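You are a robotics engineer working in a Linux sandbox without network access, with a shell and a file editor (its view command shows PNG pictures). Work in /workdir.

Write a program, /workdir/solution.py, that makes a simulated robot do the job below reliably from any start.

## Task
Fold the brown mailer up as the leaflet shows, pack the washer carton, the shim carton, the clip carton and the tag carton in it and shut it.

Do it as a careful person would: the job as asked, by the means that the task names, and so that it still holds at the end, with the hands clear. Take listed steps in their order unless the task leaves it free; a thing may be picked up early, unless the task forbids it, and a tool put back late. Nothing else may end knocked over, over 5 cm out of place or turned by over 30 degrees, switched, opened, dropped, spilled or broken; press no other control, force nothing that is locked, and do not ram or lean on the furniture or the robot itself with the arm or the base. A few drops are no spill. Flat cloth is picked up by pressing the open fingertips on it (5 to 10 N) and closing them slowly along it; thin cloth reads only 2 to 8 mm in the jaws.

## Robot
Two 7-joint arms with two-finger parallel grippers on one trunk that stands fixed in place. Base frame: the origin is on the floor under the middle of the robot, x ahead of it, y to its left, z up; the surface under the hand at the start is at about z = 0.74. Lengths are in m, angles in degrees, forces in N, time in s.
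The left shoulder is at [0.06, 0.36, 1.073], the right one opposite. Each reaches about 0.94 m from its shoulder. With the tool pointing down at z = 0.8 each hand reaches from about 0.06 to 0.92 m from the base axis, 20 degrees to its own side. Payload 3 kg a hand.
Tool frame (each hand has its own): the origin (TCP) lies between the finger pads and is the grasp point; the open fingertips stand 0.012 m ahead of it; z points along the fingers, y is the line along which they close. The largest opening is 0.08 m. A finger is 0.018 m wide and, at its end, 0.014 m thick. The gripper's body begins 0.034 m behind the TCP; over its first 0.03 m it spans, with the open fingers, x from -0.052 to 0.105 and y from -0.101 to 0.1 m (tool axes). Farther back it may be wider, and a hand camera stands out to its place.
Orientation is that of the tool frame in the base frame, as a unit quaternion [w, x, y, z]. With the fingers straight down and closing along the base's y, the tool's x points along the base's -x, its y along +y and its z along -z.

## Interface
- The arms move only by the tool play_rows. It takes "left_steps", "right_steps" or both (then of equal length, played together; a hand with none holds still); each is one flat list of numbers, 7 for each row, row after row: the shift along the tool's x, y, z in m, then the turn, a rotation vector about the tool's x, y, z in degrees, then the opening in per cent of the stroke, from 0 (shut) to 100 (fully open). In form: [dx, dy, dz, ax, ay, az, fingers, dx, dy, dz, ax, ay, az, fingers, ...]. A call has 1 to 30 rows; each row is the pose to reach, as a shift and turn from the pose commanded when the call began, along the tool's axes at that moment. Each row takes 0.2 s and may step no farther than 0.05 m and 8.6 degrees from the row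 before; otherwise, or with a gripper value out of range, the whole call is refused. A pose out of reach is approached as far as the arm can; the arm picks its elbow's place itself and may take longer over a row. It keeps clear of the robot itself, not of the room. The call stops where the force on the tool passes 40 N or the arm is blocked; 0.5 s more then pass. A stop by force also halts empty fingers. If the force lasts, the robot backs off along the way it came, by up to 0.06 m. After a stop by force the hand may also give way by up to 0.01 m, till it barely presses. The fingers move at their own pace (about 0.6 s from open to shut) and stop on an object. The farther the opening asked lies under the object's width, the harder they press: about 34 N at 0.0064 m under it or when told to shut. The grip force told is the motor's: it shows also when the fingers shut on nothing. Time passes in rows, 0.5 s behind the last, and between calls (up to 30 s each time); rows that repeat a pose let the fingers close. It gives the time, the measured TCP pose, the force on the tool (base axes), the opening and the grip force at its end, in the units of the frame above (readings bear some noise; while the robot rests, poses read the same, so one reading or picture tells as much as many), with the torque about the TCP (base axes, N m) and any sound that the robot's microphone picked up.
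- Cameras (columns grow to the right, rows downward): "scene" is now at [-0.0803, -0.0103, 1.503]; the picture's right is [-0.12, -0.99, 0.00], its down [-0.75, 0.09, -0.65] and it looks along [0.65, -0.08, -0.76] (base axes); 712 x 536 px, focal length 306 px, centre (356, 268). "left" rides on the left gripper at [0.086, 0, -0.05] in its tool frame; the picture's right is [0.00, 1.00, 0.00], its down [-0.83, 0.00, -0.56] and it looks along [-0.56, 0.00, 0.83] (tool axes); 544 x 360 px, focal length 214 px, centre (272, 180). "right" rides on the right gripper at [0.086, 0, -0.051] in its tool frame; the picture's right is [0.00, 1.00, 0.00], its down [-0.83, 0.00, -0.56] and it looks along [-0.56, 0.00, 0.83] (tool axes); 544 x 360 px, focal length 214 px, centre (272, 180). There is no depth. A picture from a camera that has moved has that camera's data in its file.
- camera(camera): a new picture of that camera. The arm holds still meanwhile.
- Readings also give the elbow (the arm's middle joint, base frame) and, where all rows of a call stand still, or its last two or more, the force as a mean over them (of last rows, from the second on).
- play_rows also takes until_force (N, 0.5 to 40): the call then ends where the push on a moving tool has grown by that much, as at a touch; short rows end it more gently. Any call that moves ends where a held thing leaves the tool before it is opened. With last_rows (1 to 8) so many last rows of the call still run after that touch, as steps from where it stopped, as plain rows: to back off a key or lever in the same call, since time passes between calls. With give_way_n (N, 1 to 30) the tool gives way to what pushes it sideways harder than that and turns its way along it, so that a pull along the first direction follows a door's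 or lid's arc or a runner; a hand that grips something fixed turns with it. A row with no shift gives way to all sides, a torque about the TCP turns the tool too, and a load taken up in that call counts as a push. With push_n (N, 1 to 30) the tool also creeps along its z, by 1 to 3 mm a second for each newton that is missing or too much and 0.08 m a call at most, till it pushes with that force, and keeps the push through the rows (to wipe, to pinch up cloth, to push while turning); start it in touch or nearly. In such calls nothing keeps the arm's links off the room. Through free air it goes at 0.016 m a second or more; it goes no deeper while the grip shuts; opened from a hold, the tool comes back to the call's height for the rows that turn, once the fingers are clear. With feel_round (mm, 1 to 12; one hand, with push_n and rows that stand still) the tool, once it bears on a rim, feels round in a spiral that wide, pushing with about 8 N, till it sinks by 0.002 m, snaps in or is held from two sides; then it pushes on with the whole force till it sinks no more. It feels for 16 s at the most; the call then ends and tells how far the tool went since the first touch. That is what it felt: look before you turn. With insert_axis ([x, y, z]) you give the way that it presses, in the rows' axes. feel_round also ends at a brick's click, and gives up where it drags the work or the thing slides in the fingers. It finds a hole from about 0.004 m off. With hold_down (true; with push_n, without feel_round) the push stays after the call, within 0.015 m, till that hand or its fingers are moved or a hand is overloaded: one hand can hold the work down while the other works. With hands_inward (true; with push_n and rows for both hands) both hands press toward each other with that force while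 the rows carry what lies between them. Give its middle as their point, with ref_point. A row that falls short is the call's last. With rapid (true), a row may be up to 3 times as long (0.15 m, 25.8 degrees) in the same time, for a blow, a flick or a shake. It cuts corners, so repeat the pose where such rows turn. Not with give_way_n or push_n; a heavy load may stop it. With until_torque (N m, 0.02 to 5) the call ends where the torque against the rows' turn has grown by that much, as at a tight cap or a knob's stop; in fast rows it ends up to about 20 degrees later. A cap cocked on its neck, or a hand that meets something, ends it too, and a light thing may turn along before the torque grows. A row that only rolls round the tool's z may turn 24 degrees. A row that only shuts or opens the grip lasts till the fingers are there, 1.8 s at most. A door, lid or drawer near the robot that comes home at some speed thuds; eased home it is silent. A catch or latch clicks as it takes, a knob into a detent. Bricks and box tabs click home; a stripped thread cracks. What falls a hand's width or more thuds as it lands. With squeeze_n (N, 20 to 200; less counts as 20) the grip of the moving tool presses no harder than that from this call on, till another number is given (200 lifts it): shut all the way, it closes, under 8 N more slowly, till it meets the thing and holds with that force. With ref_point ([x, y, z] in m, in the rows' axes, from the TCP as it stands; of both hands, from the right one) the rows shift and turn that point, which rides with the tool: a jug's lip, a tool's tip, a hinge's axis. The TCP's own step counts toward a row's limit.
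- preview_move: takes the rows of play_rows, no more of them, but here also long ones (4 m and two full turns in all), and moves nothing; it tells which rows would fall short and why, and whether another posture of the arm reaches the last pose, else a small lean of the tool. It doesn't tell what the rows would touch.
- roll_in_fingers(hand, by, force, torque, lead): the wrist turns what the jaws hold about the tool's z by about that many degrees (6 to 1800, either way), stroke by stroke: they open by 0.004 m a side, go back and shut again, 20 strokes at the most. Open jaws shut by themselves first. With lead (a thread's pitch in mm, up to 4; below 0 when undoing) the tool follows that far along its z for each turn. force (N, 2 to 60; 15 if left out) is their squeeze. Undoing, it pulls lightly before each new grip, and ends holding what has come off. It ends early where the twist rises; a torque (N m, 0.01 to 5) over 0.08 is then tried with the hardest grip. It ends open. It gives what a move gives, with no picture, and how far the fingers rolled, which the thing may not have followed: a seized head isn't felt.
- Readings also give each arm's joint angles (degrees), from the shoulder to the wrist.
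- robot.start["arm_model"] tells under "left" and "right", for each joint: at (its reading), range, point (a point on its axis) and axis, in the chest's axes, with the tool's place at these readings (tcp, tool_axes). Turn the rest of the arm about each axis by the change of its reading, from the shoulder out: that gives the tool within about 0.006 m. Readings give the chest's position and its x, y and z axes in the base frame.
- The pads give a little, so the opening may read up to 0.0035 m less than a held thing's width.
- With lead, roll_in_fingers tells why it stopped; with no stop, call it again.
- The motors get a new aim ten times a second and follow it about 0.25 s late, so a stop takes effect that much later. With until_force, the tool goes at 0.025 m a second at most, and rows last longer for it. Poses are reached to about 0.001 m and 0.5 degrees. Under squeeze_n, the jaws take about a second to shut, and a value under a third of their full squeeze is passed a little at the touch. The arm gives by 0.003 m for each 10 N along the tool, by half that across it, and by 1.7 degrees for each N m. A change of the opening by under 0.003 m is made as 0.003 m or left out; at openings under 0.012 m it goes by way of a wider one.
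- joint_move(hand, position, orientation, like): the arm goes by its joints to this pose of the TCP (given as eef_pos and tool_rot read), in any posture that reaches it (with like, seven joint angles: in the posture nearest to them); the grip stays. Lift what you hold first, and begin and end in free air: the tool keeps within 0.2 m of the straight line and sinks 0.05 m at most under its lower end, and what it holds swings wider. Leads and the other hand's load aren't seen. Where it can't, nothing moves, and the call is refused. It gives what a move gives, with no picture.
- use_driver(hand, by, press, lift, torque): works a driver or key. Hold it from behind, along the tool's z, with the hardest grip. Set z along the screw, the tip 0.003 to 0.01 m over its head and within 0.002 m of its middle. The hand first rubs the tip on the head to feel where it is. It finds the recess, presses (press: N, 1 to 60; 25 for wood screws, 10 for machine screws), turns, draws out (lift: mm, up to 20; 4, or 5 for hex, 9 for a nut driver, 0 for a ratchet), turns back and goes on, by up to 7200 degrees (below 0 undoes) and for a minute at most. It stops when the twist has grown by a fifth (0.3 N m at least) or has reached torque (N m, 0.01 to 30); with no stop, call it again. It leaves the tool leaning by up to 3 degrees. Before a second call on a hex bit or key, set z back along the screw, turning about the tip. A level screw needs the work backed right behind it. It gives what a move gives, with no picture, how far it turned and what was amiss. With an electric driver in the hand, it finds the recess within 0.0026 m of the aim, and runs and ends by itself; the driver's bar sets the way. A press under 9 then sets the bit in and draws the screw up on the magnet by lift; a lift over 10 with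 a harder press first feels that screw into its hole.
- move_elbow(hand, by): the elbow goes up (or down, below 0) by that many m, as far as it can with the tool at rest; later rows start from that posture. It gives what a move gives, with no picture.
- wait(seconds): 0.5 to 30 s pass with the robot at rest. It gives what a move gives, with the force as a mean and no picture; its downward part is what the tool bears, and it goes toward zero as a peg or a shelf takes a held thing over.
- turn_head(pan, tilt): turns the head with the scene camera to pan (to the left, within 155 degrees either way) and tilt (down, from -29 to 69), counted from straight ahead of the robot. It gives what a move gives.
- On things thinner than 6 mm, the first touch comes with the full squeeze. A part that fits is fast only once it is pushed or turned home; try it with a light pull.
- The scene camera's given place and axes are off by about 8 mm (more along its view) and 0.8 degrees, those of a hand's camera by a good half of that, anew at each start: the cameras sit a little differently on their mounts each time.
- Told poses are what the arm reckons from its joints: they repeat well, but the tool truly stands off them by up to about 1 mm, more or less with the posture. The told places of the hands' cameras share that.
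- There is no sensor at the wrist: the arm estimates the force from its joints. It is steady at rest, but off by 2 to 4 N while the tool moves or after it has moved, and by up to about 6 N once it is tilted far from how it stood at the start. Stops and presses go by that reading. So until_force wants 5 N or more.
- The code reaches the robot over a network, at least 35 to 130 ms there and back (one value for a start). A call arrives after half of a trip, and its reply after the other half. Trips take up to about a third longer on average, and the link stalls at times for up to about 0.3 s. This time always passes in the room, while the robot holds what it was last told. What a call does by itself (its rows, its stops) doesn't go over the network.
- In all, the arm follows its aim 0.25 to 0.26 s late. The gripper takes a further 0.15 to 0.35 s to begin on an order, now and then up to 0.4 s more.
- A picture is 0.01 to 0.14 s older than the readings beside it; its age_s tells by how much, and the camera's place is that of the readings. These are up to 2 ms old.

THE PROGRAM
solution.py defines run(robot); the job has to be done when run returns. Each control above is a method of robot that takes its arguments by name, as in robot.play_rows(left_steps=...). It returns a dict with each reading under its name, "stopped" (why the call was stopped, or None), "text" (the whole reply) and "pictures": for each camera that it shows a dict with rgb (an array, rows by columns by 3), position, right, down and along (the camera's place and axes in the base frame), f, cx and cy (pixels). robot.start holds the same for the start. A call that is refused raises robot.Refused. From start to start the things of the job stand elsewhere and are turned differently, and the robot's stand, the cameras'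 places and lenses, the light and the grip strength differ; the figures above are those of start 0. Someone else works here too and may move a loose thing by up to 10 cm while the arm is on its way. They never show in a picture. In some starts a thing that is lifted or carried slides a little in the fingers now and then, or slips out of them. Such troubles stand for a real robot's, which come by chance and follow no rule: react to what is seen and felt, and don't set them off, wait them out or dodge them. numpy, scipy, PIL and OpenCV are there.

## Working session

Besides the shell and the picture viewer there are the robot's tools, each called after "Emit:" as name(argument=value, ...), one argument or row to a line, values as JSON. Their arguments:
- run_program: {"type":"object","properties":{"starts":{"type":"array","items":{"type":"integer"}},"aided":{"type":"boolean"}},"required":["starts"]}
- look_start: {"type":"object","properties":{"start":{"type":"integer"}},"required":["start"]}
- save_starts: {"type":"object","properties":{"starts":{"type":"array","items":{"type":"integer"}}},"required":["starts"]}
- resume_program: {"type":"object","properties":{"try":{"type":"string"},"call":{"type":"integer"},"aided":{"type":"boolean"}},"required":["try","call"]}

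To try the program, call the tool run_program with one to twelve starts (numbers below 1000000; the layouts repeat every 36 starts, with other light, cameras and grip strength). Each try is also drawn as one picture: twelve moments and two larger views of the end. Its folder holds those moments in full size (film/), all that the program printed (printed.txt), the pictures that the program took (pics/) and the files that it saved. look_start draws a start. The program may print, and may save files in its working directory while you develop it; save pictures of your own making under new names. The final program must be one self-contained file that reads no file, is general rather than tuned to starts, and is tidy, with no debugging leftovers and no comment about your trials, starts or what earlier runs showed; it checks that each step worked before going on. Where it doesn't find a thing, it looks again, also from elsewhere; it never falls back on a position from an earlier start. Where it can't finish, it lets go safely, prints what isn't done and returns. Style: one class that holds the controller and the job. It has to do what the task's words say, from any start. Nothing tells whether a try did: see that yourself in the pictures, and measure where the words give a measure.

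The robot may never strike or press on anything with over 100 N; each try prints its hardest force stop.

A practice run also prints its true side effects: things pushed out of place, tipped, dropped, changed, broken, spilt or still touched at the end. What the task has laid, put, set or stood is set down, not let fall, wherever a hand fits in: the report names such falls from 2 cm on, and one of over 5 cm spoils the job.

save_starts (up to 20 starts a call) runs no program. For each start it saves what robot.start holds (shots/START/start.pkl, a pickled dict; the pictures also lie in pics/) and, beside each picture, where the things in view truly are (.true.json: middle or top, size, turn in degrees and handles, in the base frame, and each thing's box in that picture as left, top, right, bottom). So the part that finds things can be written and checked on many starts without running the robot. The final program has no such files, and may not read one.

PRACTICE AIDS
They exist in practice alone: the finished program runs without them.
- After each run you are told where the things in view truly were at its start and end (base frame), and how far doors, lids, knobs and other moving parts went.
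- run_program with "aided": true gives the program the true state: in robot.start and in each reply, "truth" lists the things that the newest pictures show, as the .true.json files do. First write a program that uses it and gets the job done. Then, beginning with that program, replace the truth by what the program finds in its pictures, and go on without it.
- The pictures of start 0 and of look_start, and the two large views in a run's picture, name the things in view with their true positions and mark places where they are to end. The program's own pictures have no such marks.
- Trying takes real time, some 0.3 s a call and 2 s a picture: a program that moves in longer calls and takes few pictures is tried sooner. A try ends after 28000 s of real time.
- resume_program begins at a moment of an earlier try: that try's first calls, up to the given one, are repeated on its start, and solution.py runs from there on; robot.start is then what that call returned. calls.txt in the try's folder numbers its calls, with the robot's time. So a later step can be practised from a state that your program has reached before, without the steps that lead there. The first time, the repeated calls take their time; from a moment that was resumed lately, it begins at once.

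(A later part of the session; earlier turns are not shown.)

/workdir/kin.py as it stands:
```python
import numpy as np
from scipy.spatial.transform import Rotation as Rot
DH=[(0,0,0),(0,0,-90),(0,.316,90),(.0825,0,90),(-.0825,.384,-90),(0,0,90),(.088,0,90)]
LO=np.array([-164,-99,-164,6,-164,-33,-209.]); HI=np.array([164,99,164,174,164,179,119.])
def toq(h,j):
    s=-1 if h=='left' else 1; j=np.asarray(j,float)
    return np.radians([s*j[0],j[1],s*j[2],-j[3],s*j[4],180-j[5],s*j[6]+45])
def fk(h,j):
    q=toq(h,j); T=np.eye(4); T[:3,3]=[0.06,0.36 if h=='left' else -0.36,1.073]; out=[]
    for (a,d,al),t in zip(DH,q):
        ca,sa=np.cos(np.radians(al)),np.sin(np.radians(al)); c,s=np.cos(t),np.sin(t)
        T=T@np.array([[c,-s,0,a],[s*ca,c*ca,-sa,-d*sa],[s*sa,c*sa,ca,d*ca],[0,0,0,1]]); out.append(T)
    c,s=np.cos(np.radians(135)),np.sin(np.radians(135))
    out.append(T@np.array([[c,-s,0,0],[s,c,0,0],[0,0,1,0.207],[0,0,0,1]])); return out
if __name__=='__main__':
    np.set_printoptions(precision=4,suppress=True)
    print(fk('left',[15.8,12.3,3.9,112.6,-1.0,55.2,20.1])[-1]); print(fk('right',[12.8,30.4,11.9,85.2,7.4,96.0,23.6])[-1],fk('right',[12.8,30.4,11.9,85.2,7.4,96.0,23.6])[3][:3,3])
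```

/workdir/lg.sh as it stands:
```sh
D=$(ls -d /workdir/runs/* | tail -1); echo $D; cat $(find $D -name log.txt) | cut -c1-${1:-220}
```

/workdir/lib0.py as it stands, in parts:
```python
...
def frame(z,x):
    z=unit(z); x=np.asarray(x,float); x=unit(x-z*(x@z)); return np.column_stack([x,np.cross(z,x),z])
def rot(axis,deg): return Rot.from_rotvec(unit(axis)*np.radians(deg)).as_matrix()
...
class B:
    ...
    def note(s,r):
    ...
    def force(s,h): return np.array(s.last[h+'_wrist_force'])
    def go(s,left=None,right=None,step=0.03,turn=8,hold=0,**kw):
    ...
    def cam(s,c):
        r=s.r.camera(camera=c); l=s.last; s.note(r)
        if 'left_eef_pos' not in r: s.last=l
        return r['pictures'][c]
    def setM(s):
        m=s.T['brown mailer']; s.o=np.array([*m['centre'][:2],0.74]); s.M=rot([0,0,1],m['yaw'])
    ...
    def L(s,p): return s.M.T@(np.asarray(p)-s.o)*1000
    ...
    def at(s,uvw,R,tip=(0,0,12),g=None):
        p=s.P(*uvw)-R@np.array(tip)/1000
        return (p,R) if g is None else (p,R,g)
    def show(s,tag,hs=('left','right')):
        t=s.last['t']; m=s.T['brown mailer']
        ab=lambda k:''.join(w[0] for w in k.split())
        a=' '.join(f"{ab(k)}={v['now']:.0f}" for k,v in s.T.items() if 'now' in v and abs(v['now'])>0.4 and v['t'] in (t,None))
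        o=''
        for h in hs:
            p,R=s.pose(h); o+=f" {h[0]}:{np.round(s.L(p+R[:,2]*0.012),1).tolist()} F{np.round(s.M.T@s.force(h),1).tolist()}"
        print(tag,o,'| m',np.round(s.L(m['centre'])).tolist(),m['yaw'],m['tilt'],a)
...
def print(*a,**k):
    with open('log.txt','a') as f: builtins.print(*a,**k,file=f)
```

View /workdir/m1.png

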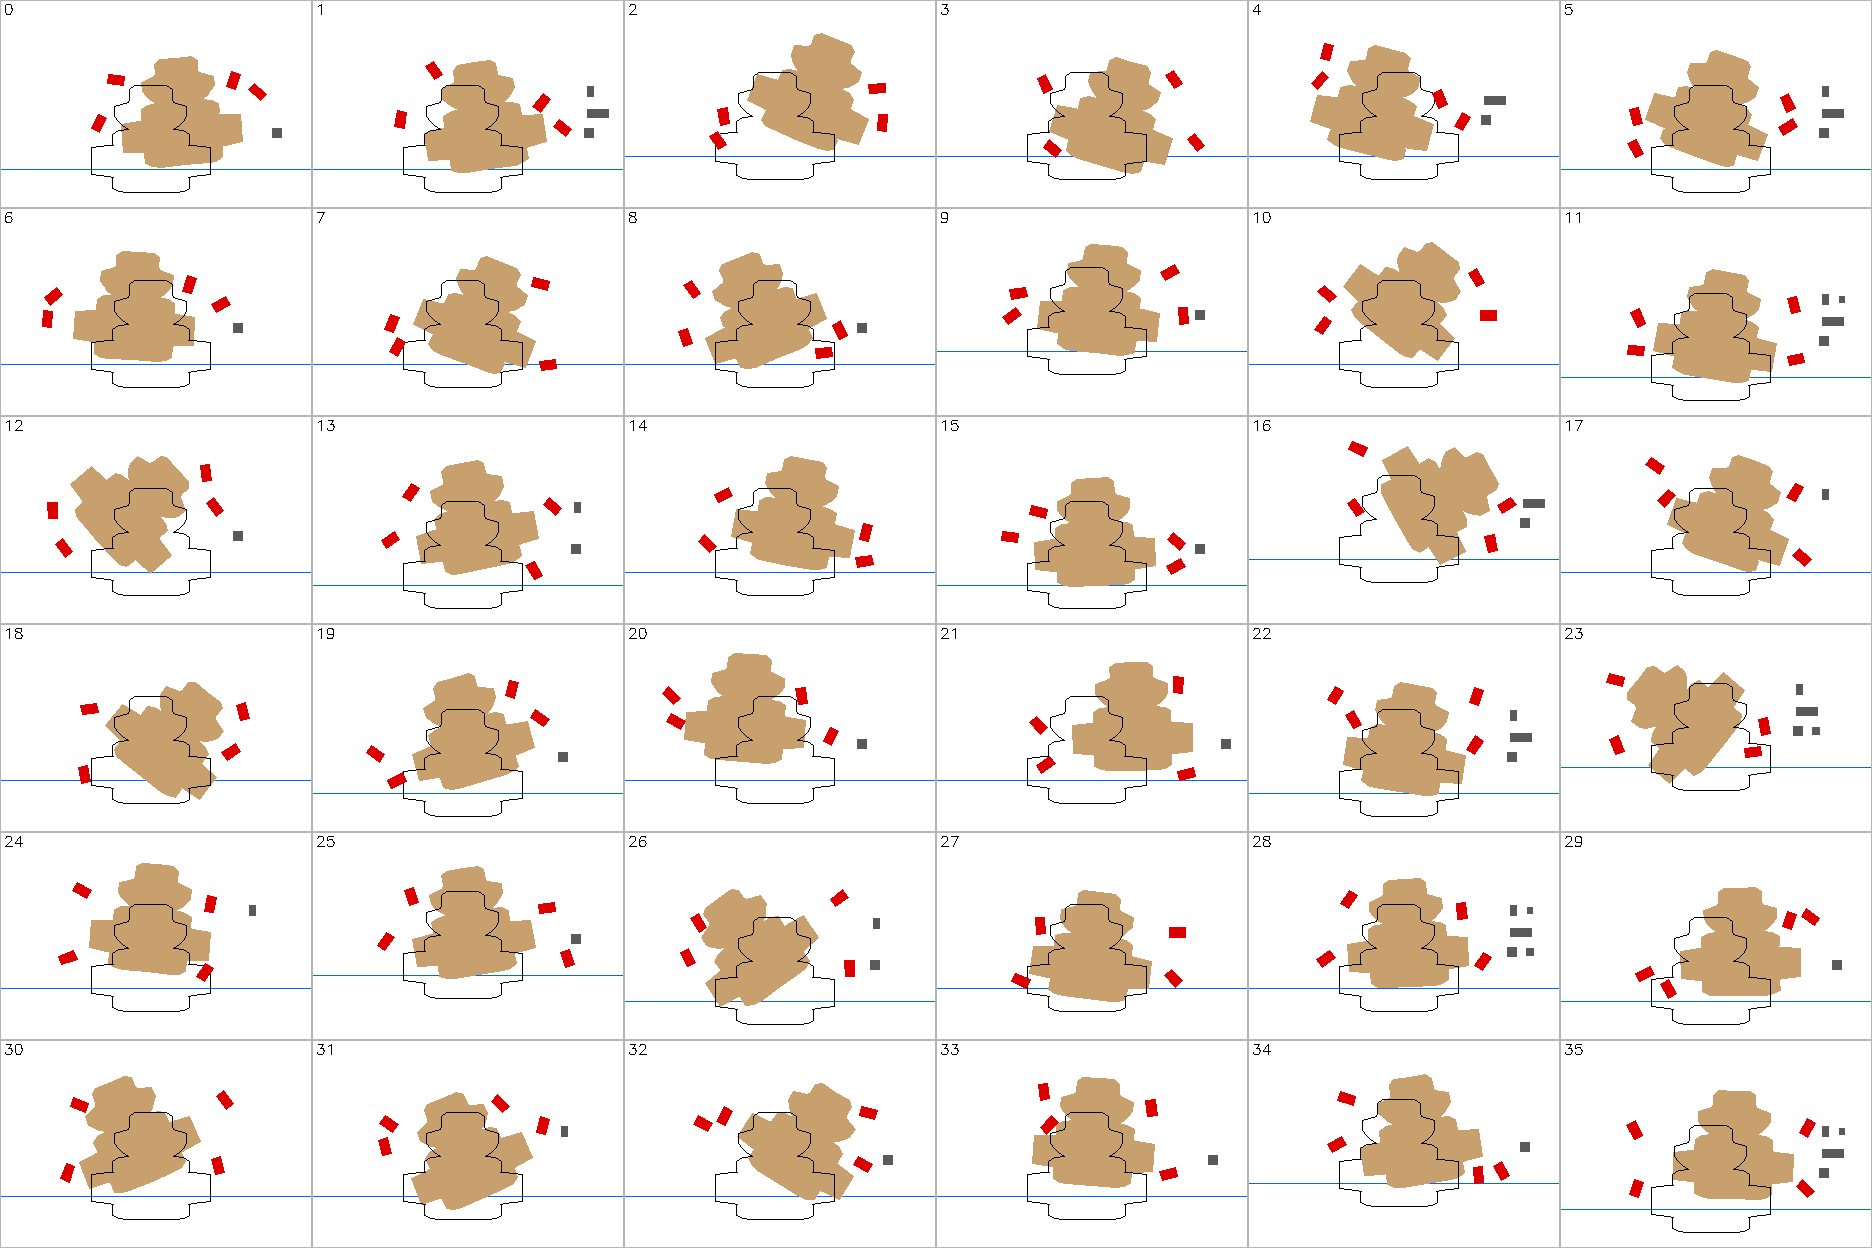

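View /workdir/start0/pics/000_scene.png

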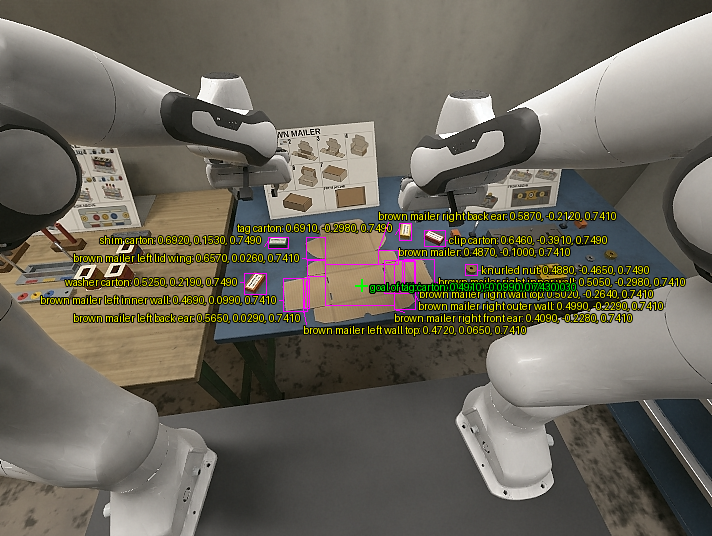

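```bash
cd /workdir && cat >> kin.py <<'E'
J0={'left':np.array([15.8,12.3,3.9,112.6,-1.0,55.2,20.1]),'right':np.array([4.6,-17.6,4.8,147.7,1.9,49.9,7.9])}
def jac(h,j):
    F=fk(h,j); p=F[-1][:3,3]; s=-1 if h=='left' else 1; sg=[s,1,s,-1,s,-1,s]
    return F[-1],np.array([np.r_[np.cross(F[i][:3,2],p-F[i][:3,3]),F[i][:3,2]*.3]*sg[i] for i in range(7)]).T
def ik(h,p,R,j=None,n=200):
    """local IK with joint limits; returns joints, pos err mm, rot err deg"""
    j=J0[h].copy() if j is None else np.array(j,float)
    for it in range(n):
        T,J=jac(h,j); e=np.r_[p-T[:3,3],.3*Rot.from_matrix(R@T[:3,:3].T).as_rotvec()]
        if np.linalg.norm(e)<2e-4 and it>15: break
        e2=e*min(1,.04/np.linalg.norm(e)); W=np.ones(7)
        for _ in range(3):
            Jw=J*W; Ji=Jw.T@np.linalg.inv(Jw@Jw.T+2e-4*np.eye(6))
            z=np.zeros(7); z[2]=-np.radians(j[2])*.05
            z+=-.05*(np.clip(j-(HI-20),0,None)-np.clip(LO+20-j,0,None))*np.pi/180*4
            d=np.degrees(W*(Ji@e2+(np.eye(7)-Ji@Jw)@z*(it<n*.7)))
            bad=((j+d>HI)|(j+d<LO))&(W>0)
            if not bad.any(): break
            W[bad]=0
        j=np.clip(j+d,LO,HI)
    return j,np.linalg.norm(e[:3])*1000,np.degrees(np.linalg.norm(e[3:])/.3)
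E
cat > t1.py <<'E'
from kin import *
exec(open('lib0.py').read().split('class B')[0])
def chk(h,tip,z,x):
    R=frame(z,x); p=np.array(tip)-R[:,2]*.012
    j=J0[h].copy(); R0=frame([0,0,-1],[-1,0,0]); p0=fk(h,j)[-1][:3,3]; rv=Rot.from_matrix(R@R0.T).as_rotvec()
    for t in (.33,.66,1): j,e,a=ik(h,p0+(p-p0)*t,Rot.from_rotvec(rv*t).as_matrix()@R0,j,60 if t<1 else 200)
    return f"{'ok ' if e<1 and a<.5 else 'NO '}{e:.0f}/{a:.0f} {np.round(j).astype(int).tolist()}"
s=lambda d:np.sin(np.radians(d)); c=lambda d:np.cos(np.radians(d))
for x in (.28,.32,.40,.5):
  for t in (10,20,30,45): print('fwd',x,t,chk('right',[x,-.02,.73],[s(t),0,-c(t)],[-1,0,0]))
for x in (.68,.72,.76,.80):
  for t in (-30,-15,0,20): print('far',x,t,chk('right',[x,-.05,.745],[s(t),0,-c(t)],[-1,0,0]))
for x in (.6,.7):
  for t in (30,45,70,90): print('side',x,t,chk('right',[x,-.12,.75+.1*(t>50)],[0,s(t),-c(t)],[0,1,1]))
E
python t1.py
```

```text
fwd 0.28 10 ok 0/0 [68, 26, -16, 148, -59, 1, 112]
fwd 0.28 20 ok 0/0 [106, 36, -45, 153, -37, -9, 106]
fwd 0.28 30 ok 0/0 [-56, -47, 127, 154, -28, -13, 110]
fwd 0.28 45 ok 0/0 [-39, -61, 127, 155, -8, -10, 111]
fwd 0.32 10 ok 0/0 [56, 27, -10, 145, -59, 3, 107]
fwd 0.32 20 ok 0/0 [98, 37, -43, 149, -40, -9, 104]
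fwd 0.32 30 ok 0/0 [117, 48, -52, 152, -28, -14, 106]
fwd 0.32 45 ok 0/0 [-45, -64, 125, 153, -13, -14, 111]
fwd 0.4 10 ok 0/0 [48, 30, -6, 138, -42, 5, 84]
fwd 0.4 20 ok 0/0 [78, 37, -35, 139, -53, -6, 105]
fwd 0.4 30 ok 0/0 [102, 50, -51, 143, -35, -16, 102]
fwd 0.4 45 ok 0/0 [-31, 90, 65, 145, -151, 98, 119]
fwd 0.5 10 ok 0/0 [38, 36, -2, 127, -26, 10, 62]
fwd 0.5 20 ok 0/0 [49, 38, -15, 126, -58, 3, 96]
fwd 0.5 30 ok 0/0 [82, 50, -45, 129, -46, -12, 102]
fwd 0.5 45 ok 0/0 [-30, 83, 65, 133, -146, 83, 115]
far 0.68 -30 NO 1/0 [21, 83, 7, 27, 4, 98, 23]
far 0.68 -15 ok 0/0 [22, 59, 5, 71, 2, 63, 23]
far 0.68 0 ok 0/0 [23, 51, 4, 90, -5, 40, 29]
far 0.68 20 ok 0/0 [31, 48, -5, 103, -25, 13, 51]
far 0.72 -30 NO 25/4 [20, 81, 7, 30, 4, 93, 22]
far 0.72 -15 ok 0/0 [21, 69, 4, 52, 2, 72, 22]
far 0.72 0 ok 0/0 [23, 57, 3, 78, -4, 45, 27]
far 0.72 20 ok 0/0 [28, 52, -4, 94, -21, 17, 45]
far 0.76 -30 NO 47/9 [22, 79, -4, 30, 14, 90, 19]
far 0.76 -15 NO 24/1 [21, 80, 5, 33, 0, 81, 22]
far 0.76 0 ok 0/0 [22, 65, 3, 62, -4, 53, 25]
far 0.76 20 ok 0/0 [26, 57, -2, 84, -18, 22, 40]
far 0.8 -30 NO 76/12 [23, 74, -7, 39, 16, 85, 17]
far 0.8 -15 NO 41/6 [22, 75, -2, 41, 8, 73, 19]
far 0.8 0 NO 2/0 [23, 84, 0, 27, 0, 69, 23]
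far 0.8 20 ok 0/0 [24, 64, -1, 71, -15, 28, 36]
side 0.6 30 ok 0/0 [12, 38, 9, 117, 58, 27, 56]
side 0.6 45 ok 0/0 [8, 40, 8, 115, 74, 40, 38]
side 0.6 70 ok 0/0 [2, 33, 5, 118, 84, 67, 31]
side 0.6 90 ok 0/0 [-3, 43, 6, 114, 89, 86, 24]
side 0.7 30 ok 0/0 [12, 49, 5, 96, 45, 36, 67]
side 0.7 45 ok 0/0 [6, 51, 7, 94, 62, 45, 51]
side 0.7 70 ok 0/0 [1, 45, 6, 97, 78, 68, 41]
side 0.7 90 ok 0/0 [-4, 54, 8, 91, 87, 84, 35]
```

```bash
cd /workdir
cat > st1.py <<'E'
def cs(a): return np.cos(np.radians(a)),np.sin(np.radians(a))
HAND={1:'right',-1:'left'}
def drag(b,x,y):
    for i in range(3):
        b.cam('scene'); b.setM(); m=b.T['brown mailer']
        if np.hypot(m['centre'][0]-x,m['centre'][1]-y)<.004 and abs(m['yaw']+90)<1.5: break
        R=b.F([0,0,-1],[0,-1,0])
        b.go(left=[b.at((0,0,80),R,g=100),b.at((0,0,10),R)])
        b.go(left=b.at((0,0,-1),R),step=.004)
        b.o=np.array([x,y,.74]); b.M=rot([0,0,1],-90); R=b.F([0,0,-1],[0,-1,0])
        b.go(left=b.at((0,0,-1),R),step=.012,turn=4); b.show('dragged',['left'])
        b.go(left=b.at((0,0,80),R))
def front_lift(b):
    RR=b.F([0,0,-1],[0,-1,0]); tip=(-9,0,12); U=25
    RL=b.F([0,-.26,-.97],[0,1,0])
    b.go(left=[b.at((-20,20,80),b.F([0,0,-1],[-1,0,0])),b.at((-10,20,60),RL),b.at((-10,20,10),RL)])
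    b.go(left=b.at((-10,20,-1.5),RL),step=.004)
    b.go(right=[b.at((U+60,-140,120),RR,tip,0),b.at((U,-134,40),RR,tip),b.at((U,-134,-16),RR,tip)]); b.show('under')
    def pt(a):
        c,s=cs(a); return (U,-59-63*c-1.5*s+2*c,1.5+63*s-17)
    b.go(right=b.at(pt(0),RR,tip),step=.005); b.show('touch')
    b.go(right=[b.at(pt(a),RR,tip) for a in range(10,86,15)]); b.show('up')
    b.note(b.r.wait(seconds=3))
    b.go(right=[b.at((U,-115,50),RR,tip),b.at((U+40,-130,110),RR,tip),b.at((200,-100,150),RR,tip)])
    b.go(left=b.at((-10,20,120),RL)); b.show('free')
def h1(b,s,a,u=45,d=57,g=0,lean=0,ta=None,lift=0):
    c,sn=cs(a); C,S=cs(a if ta is None else ta); cl,sl=cs(lean)
    return b.at((s*u,-59-d*c,1.5+d*sn+lift),b.F([-s*sl,C*cl,-S*cl],[s,0,0]),(0,0,0),g)
def overfold(b):
    b.go(left=[h1(b,-1,75,d=120,g=60,ta=88),h1(b,-1,55,d=80,g=60,ta=88),h1(b,-1,55,d=50,g=60,ta=88)]); b.show('fork',['left'])
    b.go(left=[h1(b,-1,70,d=55,g=30,ta=88),h1(b,-1,88,d=57,g=0)],step=.006,hold=4); b.show('pinched',['left'])
    b.go(left=[h1(b,-1,a) for a in (100,110,120,128)]); b.note(b.r.wait(seconds=6)); b.show('over',['left'])
    b.go(left=[h1(b,-1,a) for a in (120,110,100,90)])
    b.go(left=h1(b,-1,90,g=100),hold=2); b.show('rest',['left'])
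    b.go(left=h1(b,-1,90,g=0),hold=4)
E
cat > e16.py <<'E'
def run(robot):
    b=B(robot); b.cam('scene'); b.setM(); b.show('start')
    edge=b.T['knurled nut']['centre'][0]-.138
    drag(b,edge+.028,0.0); b.show('placed')
    front_lift(b)
    b.cam('scene'); b.setM()
    overfold(b)
    for l in (-3,-6,-9):
        b.go(left=h1(b,-1,90,lift=l),hold=1); b.cam('scene'); b.show('seesaw',['left']); print(b.T.get('tuck flap',{}).get('centre'))
    b.go(left=h1(b,-1,90))
E
cat lib0.py st1.py e16.py > solution.py
```

```text
(no output)
```

Emit:
run_program(
  starts=[0],
  aided=true,
)

```text
start 0: the program ran to its end; ended at 66 s after 39 calls; force stops 0; side effects: none; picture: runs/022_start0/film.png
truly, at the start (base frame, m): brown mailer middle [0.487, -0.1, 0.741], turned -85.0 degrees; washer carton middle [0.525, 0.219, 0.749], turned -28.0 degrees; brown mailer inside top [0.491, -0.099, 0.743], turned -85.0 degrees; shim carton middle [0.692, 0.153, 0.749], turned -98.0 degrees; clip carton middle [0.646, -0.391, 0.749], turned -133.0 degrees; tag carton middle [0.691, -0.298, 0.749], turned -19.0 degrees; brown mailer right inner wall middle [0.505, -0.298, 0.741], turned to 0.0 degrees (shut 90.0, open 0.0); brown mailer right wall top middle [0.502, -0.264, 0.741], turned to 0.0 degrees (shut 90.0, open 0.0); brown mailer right outer wall middle [0.499, -0.229, 0.741], turned to -0.0 degrees (shut 90.0, open 0.0); brown mailer right front ear middle [0.409, -0.228, 0.741], turned to -0.0 degrees (shut 90.0, open 0.0); brown mailer left lid wing middle [0.657, 0.026, 0.741], turned to 0.0 degrees (shut 90.0, open 0.0); brown mailer right back ear middle [0.587, -0.212, 0.741], turned to 0.0 degrees (shut 90.0, open 0.0); brown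 mailer left back ear middle [0.565, 0.029, 0.741], turned to 0.0 degrees (shut 90.0, open 0.0); knurled nut middle [0.488, -0.465, 0.749], turned -90.0 degrees; brown mailer left inner wall middle [0.469, 0.099, 0.741], turned to 0.0 degrees (shut 90.0, open 0.0); brown mailer left wall top middle [0.472, 0.065, 0.741], turned to 0.0 degrees (shut 90.0, open 0.0)
truly, at the end (base frame, m): brown mailer middle [0.383, -0.01, 0.741], turned -91.0 degrees; washer carton middle [0.525, 0.219, 0.749], turned -28.0 degrees; brown mailer inside top [0.387, -0.01, 0.743], turned -91.0 degrees; shim carton middle [0.692, 0.153, 0.749], turned -98.0 degrees; clip carton middle [0.646, -0.391, 0.749], turned -133.0 degrees; tag carton middle [0.691, -0.298, 0.749], turned -19.0 degrees; brown mailer front wall middle [0.293, -0.009, 0.742], turned to 0.0 degrees (shut 90.0, open 0.0); brown mailer left front ear middle [0.296, 0.112, 0.742], turned to 0.0 degrees (shut 90.0, open 0.0); brown mailer left outer wall middle [0.386, 0.12, 0.742], turned to 0.0 degrees (shut 90.0, open 0.0); brown mailer left wall top middle [0.386, 0.155, 0.742], turned to 0.0 degrees (shut 90.0, open 0.0); brown mailer back wall middle [0.474, -0.012, 0.742], turned to -0.0 degrees (shut 90.0, open 0.0); brown mailer left inner wall middle [0.387, 0.189, 0.742], turned to 0.0 degrees (shut 90.0, open 0.0); brown mailer right front ear middle [0.292, -0.13, 0.742], turned to 0.0 degrees (shut 90.0, open 0.0); brown mailer left back ear middle [0.475, 0.109, 0.742], turned to 0.0 degrees (shut 90.0, open 0.0); brown mailer right outer wall middle [0.381, -0.14, 0.742], turned to 0.0 degrees (shut 90.0, open 0.0); brown mailer right inner wall middle [0.38, -0.209, 0.742], turned to 0.0 degrees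 (shut 90.0, open 0.0)
truly, parts that move: brown mailer right inner wall turns from 90 (shut) to 0 (open) degrees: 0 at the start, 0 to 0 on the way, 0 at the end; brown mailer right wall top turns from 90 (shut) to 0 (open) degrees: 0 at the start, 0 to 0 on the way, 0 at the end; brown mailer right outer wall turns from 90 (shut) to 0 (open) degrees: -0 at the start, -0 to -0 on the way, 0 at the end; brown mailer right front ear turns from 90 (shut) to 0 (open) degrees: -0 at the start, -0 to -0 on the way, 0 at the end; brown mailer left lid wing turns from 90 (shut) to 0 (open) degrees: 0 at the start, 0 to 0 on the way, 0 at the end; brown mailer right back ear turns from 90 (shut) to 0 (open) degrees: 0 at the start, 0 to 0.1 on the way, 0.1 at the end; brown mailer left back ear turns from 90 (shut) to 0 (open) degrees: 0 at the start, 0 to 0 on the way, 0 at the end; brown mailer left inner wall turns from 90 (shut) to 0 (open) degrees: 0 at the start, 0 to 0 on the way, 0 at the end
```

```bash
cd /workdir && sh lg.sh 200
```

```text
/workdir/runs/022_start0
start  l:[-247.6, 159.0, 253.6] F[0.0, 0.0, 0.0] r:[189.9, -31.9, 255.0] F[0.0, 0.0, 0.0] | m [0.0, 0.0, 1.0] -85.0 0 
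dragged  l:[1.0, 1.4, 3.1] F[1.7, 5.7, 8.2] | m [47.0, 39.0, 1.0] -89.0 0 
dragged  l:[0.9, 1.4, 3.1] F[2.5, 3.4, 8.5] | m [21.0, 14.0, 1.0] -90.0 0 
dragged  l:[2.0, 1.1, 3.2] F[5.1, 1.6, 11.1] | m [11.0, 5.0, 1.0] -91.0 0 
placed  l:[-0.2, 0.4, 80.5] F[1.6, 0.3, 0.8] r:[291.8, 93.8, 255.1] F[-1.3, 1.2, 0.0] | m [10.0, 5.0, 2.0] -91.0 0 
under  l:[-10.0, 19.9, 5.3] F[-5.2, -5.0, 23.4] r:[25.2, -143.2, -16.3] F[0.0, 2.4, 0.3] | m [10.0, 5.0, 1.0] -91.0 0 
touch  l:[-10.0, 20.0, 5.3] F[-5.1, -4.9, 23.5] r:[24.6, -129.0, -15.8] F[1.6, 1.3, 0.2] | m [10.0, 5.0, 1.0] -91.0 0 
   note: {'right hand OOR': 'row 5 (row 5: the arm would meet the other arm; short by 0.006 m and 0.0 degrees)'}
up  l:[-10.0, 20.0, 5.3] F[-5.0, -4.7, 23.0] r:[24.8, -95.5, 40.8] F[-0.1, 0.6, 1.1] | m [10.0, 5.0, 1.0] -91.0 0 
free  l:[-10.6, 20.0, 119.8] F[2.5, -0.8, 0.2] r:[200.4, -108.2, 148.9] F[-0.7, 0.2, 0.7] | m [10.0, 5.0, 1.0] -91.0 0 
fork  l:[-45.1, -87.2, 30.2] F[-1.3, -0.3, 1.6] | m [0.0, 0.0, 1.0] -91.0 0 
pinched  l:[-44.8, -60.5, 46.4] F[1.0, 0.9, 0.7] | m [0.0, 0.0, 1.0] -91.0 0 
over  l:[-45.3, -31.5, 37.8] F[3.0, 1.0, 0.4] | m [0.0, 0.0, 1.0] -91.0 0 
rest  l:[-45.0, -59.1, 46.7] F[-1.4, 1.2, 1.2] | m [0.0, 0.0, 1.0] -91.0 0 
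seesaw  l:[-45.3, -59.0, 43.7] F[0.4, 2.0, 1.4] | m [0.0, 0.0, 1.0] -91.0 0 
None
seesaw  l:[-45.3, -59.1, 40.5] F[2.3, 0.6, 0.5] | m [0.0, 0.0, 1.0] -91.0 0 
None
seesaw  l:[-45.4, -59.0, 37.9] F[1.0, 0.7, 2.2] | m [0.0, 0.0, 1.0] -91.0 0 
None
```

```bash
cd /workdir
cat > e17.py <<'E'
def run(robot):
    b=B(robot); b.cam('scene'); b.setM(); b.show('start')
    sg=1
    for name,w,step,tilt,g,turn in (('10N',-1,.012,0,100,0),('25N',-5.5,.012,0,100,0),('fast',-3,.045,0,100,0),('slow',-3,.002,0,100,0),('4N',1.3,.012,0,100,0),('lead',-1,.012,20,100,0),('trail',-1,.012,20,100,0),('shut',-3,.012,0,0,0),('turn',-3,.012,0,100,20),('turn',-3,.012,0,100,-20)):
        b.setM(); c,s=cs(tilt); R=b.F([0,-s,-c],[0,-1,0]); tip=(-9*(tilt>0),0,12)
        b.go(left=[b.at((0,-20*sg,40),R,tip,g),b.at((0,-20*sg,8),R,tip)],hold=2)
        b.go(left=b.at((0,-20*sg,w),R,tip),step=.004)
        d=0 if turn else 50*sg
        b.go(left=b.at((0,-20*sg+d,w),rot([0,0,1],turn)@R,tip),step=step,turn=4); m=b.T['brown mailer']
        print(name,d,np.round(b.L(m['centre'])[:2]),m['yaw'],np.round(b.M.T@b.force('left'),1))
        b.go(left=b.at((0,-20*sg+d,40),R,tip)); sg=-sg
E
cat lib0.py st1.py e17.py > solution.py
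```

```text
(no output)
```

Emit:
run_program(
  starts=[28,15],
  aided=true,
)

```text
start 28: the program ran to its end; ended at 63 s after 41 calls; force stops 2, the hardest at 40 N; side effects: none; picture: runs/023_start28/film.png
truly, at the start (base frame, m): brown mailer middle [0.528, -0.017, 0.741], turned -87.0 degrees; washer carton middle [0.741, 0.211, 0.749], turned 147.0 degrees; brown mailer inside top [0.532, -0.017, 0.743], turned -87.0 degrees; shim carton middle [0.512, 0.3, 0.749], turned 126.0 degrees; clip carton middle [0.502, -0.303, 0.749], turned 147.0 degrees; tag carton middle [0.697, -0.222, 0.749], turned -175.0 degrees; knurled nut middle [0.538, -0.415, 0.749], turned -90.0 degrees; brown mailer right inner wall middle [0.538, -0.216, 0.741], turned to 0.0 degrees (shut 90.0, open 0.0); brown mailer right wall top middle [0.536, -0.182, 0.741], turned to 0.0 degrees (shut 90.0, open 0.0); clamp strap middle [0.613, -0.45, 0.746], turned -90.0 degrees; heel block middle [0.698, -0.42, 0.75], turned -90.0 degrees; brown mailer right outer wall middle [0.535, -0.147, 0.741], turned to -0.0 degrees (shut 90.0, open 0.0); thick washer middle [0.538, -0.485, 0.744], turned -90.0 degrees; brown mailer right back ear middle [0.623, -0.134, 0.741], turned to 0.0 degrees (shut 90.0, open 0.0); tee bolt middle [0.698, -0.485, 0.776], turned -90.0 degrees; brown mailer right front ear middle [0.445, -0.143, 0.741], turned to -0.0 degrees (shut 90.0, open 0.0)
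truly, at the end (base frame, m): brown mailer middle [0.466, -0.027, 0.742], turned -91.0 degrees; washer carton middle [0.741, 0.211, 0.749], turned 147.0 degrees; brown mailer inside top [0.47, -0.028, 0.743], turned -91.0 degrees; shim carton middle [0.512, 0.3, 0.749], turned 126.0 degrees; clip carton middle [0.502, -0.303, 0.749], turned 147.0 degrees; tag carton middle [0.697, -0.222, 0.749], turned -175.0 degrees; brown mailer back wall middle [0.556, -0.029, 0.742], turned to -0.0 degrees (shut 90.0, open 0.0); brown mailer front wall middle [0.376, -0.026, 0.742], turned to 0.0 degrees (shut 90.0, open 0.0); brown mailer left outer wall middle [0.468, 0.103, 0.742], turned to 0.0 degrees (shut 90.0, open 0.0); brown mailer right outer wall middle [0.463, -0.157, 0.742], turned to 0.0 degrees (shut 90.0, open 0.0); brown mailer left back ear middle [0.557, 0.092, 0.742], turned to 0.0 degrees (shut 90.0, open 0.0); brown mailer right back ear middle [0.552, -0.15, 0.742], turned to 0.0 degrees (shut 90.0, open 0.0); brown mailer lid middle [0.645, -0.031, 0.742], turned to -0.0 degrees (shut 90.0, open 0.0); brown mailer left front ear middle [0.379, 0.096, 0.742], turned to 0.0 degrees (shut 90.0, open 0.0); brown mailer right front ear middle [0.374, -0.147, 0.742], turned to 0.0 degrees (shut 90.0, open 0.0); brown mailer left wall top middle [0.469, 0.137, 0.742], turned to 0.0 degrees (shut 90.0, open 0.0)
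truly, parts that move: brown mailer right inner wall turns from 90 (shut) to 0 (open) degrees: 0 at the start, 0 to 0 on the way, 0 at the end; brown mailer right wall top turns from 90 (shut) to 0 (open) degrees: 0 at the start, 0 to 0 on the way, 0 at the end; brown mailer right outer wall turns from 90 (shut) to 0 (open) degrees: -0 at the start, -0 to -0 on the way, 0 at the end; brown mailer right back ear turns from 90 (shut) to 0 (open) degrees: 0 at the start, 0 to 0 on the way, 0 at the end; brown mailer right front ear turns from 90 (shut) to 0 (open) degrees: -0 at the start, -0 to -0 on the way, 0 at the end; brown mailer front wall turns from 90 (shut) to 0 (open) degrees: 0 at the start, 0 to 0 on the way, 0 at the end; brown mailer back wall turns from 90 (shut) to 0 (open) degrees: -0 at the start, -0 to -0 on the way, -0 at the end; brown mailer left outer wall turns from 90 (shut) to 0 (open) degrees: -0 at the start, -0 to -0 on the way, 0 at the end

start 15: the program ran to its end; ended at 62 s after 41 calls; force stops 3, the hardest at 40 N; side effects: none; picture: runs/023_start15/film.png
truly, at the start (base frame, m): brown mailer middle [0.469, -0.012, 0.741], turned -88.0 degrees; washer carton middle [0.535, 0.314, 0.749], turned -96.0 degrees; brown mailer inside top [0.473, -0.012, 0.743], turned -88.0 degrees; shim carton middle [0.631, 0.207, 0.749], turned 78.0 degrees; clip carton middle [0.517, -0.325, 0.749], turned 48.0 degrees; tag carton middle [0.422, -0.324, 0.749], turned -59.0 degrees; brown mailer right wall top middle [0.475, -0.177, 0.741], turned to 0.0 degrees (shut 90.0, open 0.0); brown mailer right inner wall middle [0.476, -0.211, 0.741], turned to 0.0 degrees (shut 90.0, open 0.0); brown mailer right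 outer wall middle [0.474, -0.142, 0.741], turned to -0.0 degrees (shut 90.0, open 0.0); brown mailer right back ear middle [0.562, -0.13, 0.741], turned to 0.0 degrees (shut 90.0, open 0.0); brown mailer right front ear middle [0.384, -0.137, 0.741], turned to -0.0 degrees (shut 90.0, open 0.0); brown mailer right lid wing middle [0.653, -0.115, 0.741], turned to 0.0 degrees (shut 90.0, open 0.0); brown mailer back wall middle [0.559, -0.009, 0.741], turned to -0.0 degrees (shut 90.0, open 0.0); brown mailer left inner wall middle [0.461, 0.187, 0.741], turned to 0.0 degrees (shut 90.0, open 0.0); brown mailer front wall middle [0.378, -0.016, 0.741], turned to 0.0 degrees (shut 90.0, open 0.0); knurled nut middle [0.488, -0.415, 0.749], turned -90.0 degrees
truly, at the end (base frame, m): brown mailer middle [0.382, -0.025, 0.742], turned -85.0 degrees; washer carton middle [0.535, 0.314, 0.749], turned -96.0 degrees; brown mailer inside top [0.386, -0.024, 0.743], turned -85.0 degrees; shim carton middle [0.631, 0.207, 0.749], turned 78.0 degrees; clip carton middle [0.517, -0.325, 0.749], turned 48.0 degrees; tag carton middle [0.422, -0.324, 0.749], turned -59.0 degrees; brown mailer back wall middle [0.472, -0.018, 0.742], turned to 0.0 degrees (shut 90.0, open 0.0); brown mailer front wall middle [0.292, -0.032, 0.742], turned to 0.0 degrees (shut 90.0, open 0.0); brown mailer left outer wall middle [0.371, 0.105, 0.742], turned to 0.0 degrees (shut 90.0, open 0.0); brown mailer right outer wall middle [0.392, -0.154, 0.742], turned to 0.0 degrees (shut 90.0, open 0.0); brown mailer left back ear middle [0.461, 0.103, 0.742], turned to 0.0 degrees (shut 90.0, open 0.0); brown mailer right back ear middle [0.48, -0.139, 0.742], turned to 0.0 degrees (shut 90.0,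 open 0.0); brown mailer lid middle [0.56, -0.011, 0.742], turned to -0.0 degrees (shut 90.0, open 0.0); brown mailer left front ear middle [0.283, 0.089, 0.742], turned to 0.0 degrees (shut 90.0, open 0.0); brown mailer right front ear middle [0.302, -0.153, 0.742], turned to 0.0 degrees (shut 90.0, open 0.0); brown mailer left wall top middle [0.369, 0.14, 0.742], turned to -0.0 degrees (shut 90.0, open 0.0)
truly, parts that move: brown mailer right wall top turns from 90 (shut) to 0 (open) degrees: 0 at the start, 0 to 0 on the way, 0 at the end; brown mailer right inner wall turns from 90 (shut) to 0 (open) degrees: 0 at the start, 0 to 0 on the way, 0 at the end; brown mailer right outer wall turns from 90 (shut) to 0 (open) degrees: -0 at the start, -0 to -0 on the way, 0 at the end; brown mailer right back ear turns from 90 (shut) to 0 (open) degrees: 0 at the start, 0 to 0 on the way, 0 at the end; brown mailer right front ear turns from 90 (shut) to 0 (open) degrees: -0 at the start, -0 to -0 on the way, 0 at the end; brown mailer right lid wing turns from 90 (shut) to 0 (open) degrees: 0 at the start, 0 to 0 on the way, 0 at the end; brown mailer back wall turns from 90 (shut) to 0 (open) degrees: -0 at the start, -0 to -0 on the way, 0 at the end; brown mailer left inner wall turns from 90 (shut) to 0 (open) degrees: 0 at the start, 0 to 0 on the way, 0 at the end
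```

```bash
cd /workdir && for d in $(ls runs | tail -2); do cut -c1-150 runs/$d/log.txt; done
```

```text
start  l:[-223.5, 16.3, 307.9] F[0.0, 0.0, 0.0] r:[179.2, 22.6, 232.3] F[0.0, 0.0, 0.0] | m [0.0, 0.0, 1.0] -88.0 0 
   note: {'stopped in row 2 (left hand)': 'the force on the tool passed its limit at 40 N (the readings are from after the stop); the commanded pose i
10N 50 [0. 2.] -88.0 [-0.2  0.1  2.2]
   note: {'stopped in row 5 (left hand)': 'the force on the tool passed its limit at 40 N (the readings are from after the stop); the commanded pose i
25N -50 [  2. -40.] -88.0 [ 0.2  0.5 -0.2]
   note: {'stopped in row 2 (left hand)': 'the force on the tool passed its limit at 40 N (the readings are from after the stop); the commanded pose i
fast 50 [ 1. 14.] -88.0 [ 1.3 -0.2  2.8]
slow -50 [  1. -45.] -88.0 [-1.3  4.6 11.6]
4N 50 [ 2. 24.] -87.0 [-1.  -3.3  7.7]
lead -50 [  1. -35.] -86.0 [0.2 2.9 5.8]
trail 50 [ 2. 37.] -87.0 [ 0.3 -3.8  9.6]
shut -50 [  2. -43.] -87.0 [ 0.   5.9 12. ]
turn 0 [ 1. -0.] -82.0 [-3.1 -0.  17.3]
turn 0 [-1.  2.] -86.0 [-2.  -1.2 15.9]
start  l:[-271.2, -29.7, 316.6] F[0.0, 0.0, 0.0] r:[294.2, 26.2, 220.8] F[0.0, 0.0, 0.0] | m [0.0, 0.0, 1.0] -87.0 0 
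10N 50 [ 1. 33.] -87.0 [-0.9 -4.8 11.4]
25N -50 [  2. -39.] -87.0 [-1.8  6.3 15. ]
   note: {'stopped in row 2 (left hand)': 'the force on the tool passed its limit at 40 N (the readings are from after the stop); the commanded pose i
fast 50 [0. 4.] -87.0 [-0.  -0.3  1.2]
slow -50 [  2. -45.] -88.0 [ 0.3  5.9 10.4]
4N 50 [-0. 24.] -88.0 [-0.  -3.9  8.1]
lead -50 [  1. -32.] -88.0 [0.3 3.2 7.1]
trail 50 [ 1. 38.] -88.0 [-0.2 -5.9 11.6]
shut -50 [  1. -43.] -88.0 [-0.3  4.8 14.4]
   note: {'stopped in row 2 (left hand)': 'the force on the tool passed its limit at 40 N (the readings are from after the stop); the commanded pose i
turn 0 [0. 0.] -88.0 [-0.8  0.7  1.4]
turn 0 [-1.  2.] -91.0 [ 0.1 -0.7 14. ]
```

```bash
cd /workdir
python - <<'E'
s=open('st1.py').read()
s=s.replace("step=.012,turn=4); b.show('dragged'","step=.002,turn=1.2); b.show('dragged'")
s=s.replace("RL=b.F([0,-.26,-.97],[0,1,0])","RL=b.F([0,-.45,-.89],[0,1,0]); tl=(9,0,12)").replace("U=25","U=35")
s=s.replace("b.at((-10,20,60),RL),b.at((-10,20,10),RL)])","b.at((-25,25,60),RL,tl),b.at((-25,25,10),RL,tl)])").replace("b.at((-10,20,-1.5),RL)","b.at((-25,25,-2),RL,tl)").replace("b.at((-10,20,120),RL)","b.at((-25,25,120),RL,tl)")
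s=s.replace("    drag(b,edge","    drag(b,edge")
open('st1.py','w').write(s)
s=open('e16.py').read()
s=s.replace("b.show('placed')","b.cam('scene'); b.setM(); b.show('placed')")
open('e16.py','w').write(s)
E
cat lib0.py st1.py e16.py > solution.py
```

```text
(no output)
```

Emit:
run_program(
  starts=[0],
  aided=true,
)

```text
start 0: the program ran to its end; ended at 84 s after 42 calls; force stops 0; side effects: none; picture: runs/024_start0/film.png
truly, at the start (base frame, m): brown mailer middle [0.487, -0.1, 0.741], turned -85.0 degrees; washer carton middle [0.525, 0.219, 0.749], turned -28.0 degrees; brown mailer inside top [0.491, -0.099, 0.743], turned -85.0 degrees; shim carton middle [0.692, 0.153, 0.749], turned -98.0 degrees; clip carton middle [0.646, -0.391, 0.749], turned -133.0 degrees; tag carton middle [0.691, -0.298, 0.749], turned -19.0 degrees; brown mailer right inner wall middle [0.505, -0.298, 0.741], turned to 0.0 degrees (shut 90.0, open 0.0); brown mailer right wall top middle [0.502, -0.264, 0.741], turned to 0.0 degrees (shut 90.0, open 0.0); brown mailer right outer wall middle [0.499, -0.229, 0.741], turned to -0.0 degrees (shut 90.0, open 0.0); brown mailer right front ear middle [0.409, -0.228, 0.741], turned to -0.0 degrees (shut 90.0, open 0.0); brown mailer left lid wing middle [0.657, 0.026, 0.741], turned to 0.0 degrees (shut 90.0, open 0.0); brown mailer right back ear middle [0.587, -0.212, 0.741], turned to 0.0 degrees (shut 90.0, open 0.0); brown mailer left back ear middle [0.565, 0.029, 0.741], turned to 0.0 degrees (shut 90.0, open 0.0); knurled nut middle [0.488, -0.465, 0.749], turned -90.0 degrees; brown mailer left inner wall middle [0.469, 0.099, 0.741], turned to 0.0 degrees (shut 90.0, open 0.0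); brown mailer left wall top middle [0.472, 0.065, 0.741], turned to 0.0 degrees (shut 90.0, open 0.0)
truly, at the end (base frame, m): brown mailer middle [0.383, -0.008, 0.742], turned -89.0 degrees; washer carton middle [0.525, 0.219, 0.749], turned -28.0 degrees; brown mailer inside top [0.387, -0.008, 0.743], turned -89.0 degrees; shim carton middle [0.692, 0.153, 0.749], turned -98.0 degrees; clip carton middle [0.646, -0.391, 0.749], turned -133.0 degrees; tag carton middle [0.691, -0.298, 0.749], turned -19.0 degrees; brown mailer front wall middle [0.293, -0.009, 0.741], turned to -0.1 degrees (shut 90.0, open 0.0); brown mailer left front ear middle [0.292, 0.112, 0.741], turned to 0.0 degrees (shut 90.0, open 0.0); brown mailer left outer wall middle [0.381, 0.122, 0.742], turned to 0.0 degrees (shut 90.0, open 0.0); brown mailer left wall top middle [0.381, 0.157, 0.742], turned to -0.0 degrees (shut 90.0, open 0.0); brown mailer back wall middle [0.474, -0.007, 0.742], turned to -0.0 degrees (shut 90.0, open 0.0); brown mailer left inner wall middle [0.38, 0.191, 0.742], turned to -0.0 degrees (shut 90.0, open 0.0); brown mailer left back ear middle [0.47, 0.115, 0.742], turned to 0.0 degrees (shut 90.0, open 0.0); brown mailer right front ear middle [0.296, -0.131, 0.741], turned to 0.0 degrees (shut 90.0, open 0.0); brown mailer right outer wall middle [0.385, -0.138, 0.742], turned to 0.0 degrees (shut 90.0, open 0.0); brown mailer right inner wall middle [0.386, -0.207, 0.742], turned to 0.0 degrees (shut 90.0, open 0.0)
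truly, parts that move: brown mailer right inner wall turns from 90 (shut) to 0 (open) degrees: 0 at the start, 0 to 0 on the way, 0 at the end; brown mailer right wall top turns from 90 (shut) to 0 (open) degrees: 0 at the start, 0 to 0 on the way, 0 at the end; brown mailer right outer wall turns from 90 (shut) to 0 (open) degrees: -0 at the start, -0 to -0 on the way, 0 at the end; brown mailer right front ear turns from 90 (shut) to 0 (open) degrees: -0 at the start, -0 to -0 on the way, 0 at the end; brown mailer left lid wing turns from 90 (shut) to 0 (open) degrees: 0 at the start, 0 to 0 on the way, 0 at the end; brown mailer right back ear turns from 90 (shut) to 0 (open) degrees: 0 at the start, 0 to 0 on the way, 0 at the end; brown mailer left back ear turns from 90 (shut) to 0 (open) degrees: 0 at the start, 0 to 0 on the way, 0 at the end; brown mailer left inner wall turns from 90 (shut) to 0 (open) degrees: 0 at the start, 0 to 0 on the way, -0 at the end
```

```bash
cd /workdir && sh lg.sh 200
```

```text
/workdir/runs/024_start0
start  l:[-247.6, 159.0, 253.6] F[0.0, 0.0, 0.0] r:[189.9, -31.9, 255.0] F[0.0, 0.0, 0.0] | m [0.0, 0.0, 1.0] -85.0 0 
dragged  l:[0.9, 2.4, 3.2] F[4.4, 3.3, 9.1] | m [44.0, 23.0, 1.0] -88.0 0 
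dragged  l:[1.9, 1.7, 3.0] F[3.3, 3.0, 8.5] | m [17.0, 4.0, 1.0] -90.0 0 
dragged  l:[2.1, 0.9, 3.2] F[3.3, 2.1, 8.0] | m [7.0, 1.0, 1.0] -90.0 0 
placed  l:[-7.5, -0.8, 79.5] F[0.4, 0.8, -0.1] r:[285.0, 93.0, 254.9] F[-1.7, 1.1, 0.5] | m [0.0, 0.0, 1.0] -90.0 0 
under  l:[-25.3, 17.1, 6.9] F[-0.8, -1.8, 15.9] r:[35.2, -143.3, -16.6] F[0.2, -0.7, -1.2] | m [0.0, 0.0, 1.0] -90.0 0 
touch  l:[-25.2, 17.8, 7.0] F[-0.2, -1.2, 16.2] r:[35.1, -129.7, -15.8] F[-0.8, -2.2, 0.1] | m [0.0, 2.0, 1.0] -90.0 0 fw=-1
up  l:[-24.6, 19.4, 7.0] F[1.8, 0.2, 13.1] r:[35.2, -74.5, 46.9] F[-0.3, 1.8, 1.1] | m [1.0, 5.0, 1.0] -89.0 0 
free  l:[-25.8, 17.4, 123.8] F[3.2, 1.5, -0.8] r:[199.6, -108.3, 149.8] F[-2.1, 1.0, -0.1] | m [1.0, 4.0, 2.0] -89.0 0 
fork  l:[-45.8, -87.4, 30.3] F[0.5, -0.2, -0.6] | m [0.0, 0.0, 2.0] -89.0 0 
pinched  l:[-45.3, -60.6, 46.8] F[0.7, 0.7, 1.3] | m [0.0, 0.0, 2.0] -89.0 0 
over  l:[-45.6, -31.3, 37.7] F[1.1, 0.1, 0.6] | m [0.0, 0.0, 2.0] -89.0 0 
rest  l:[-44.8, -59.1, 46.9] F[0.1, 2.2, 0.7] | m [0.0, 0.0, 2.0] -89.0 0 
seesaw  l:[-45.3, -59.1, 43.9] F[0.7, -0.5, 0.9] | m [0.0, 0.0, 2.0] -89.0 0 
None
seesaw  l:[-45.2, -59.1, 40.4] F[1.0, 1.2, 1.4] | m [0.0, 0.0, 2.0] -89.0 0 
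None
seesaw  l:[-45.3, -58.9, 37.9] F[1.5, -0.8, 3.4] | m [0.0, 0.0, 2.0] -89.0 0 
None
```

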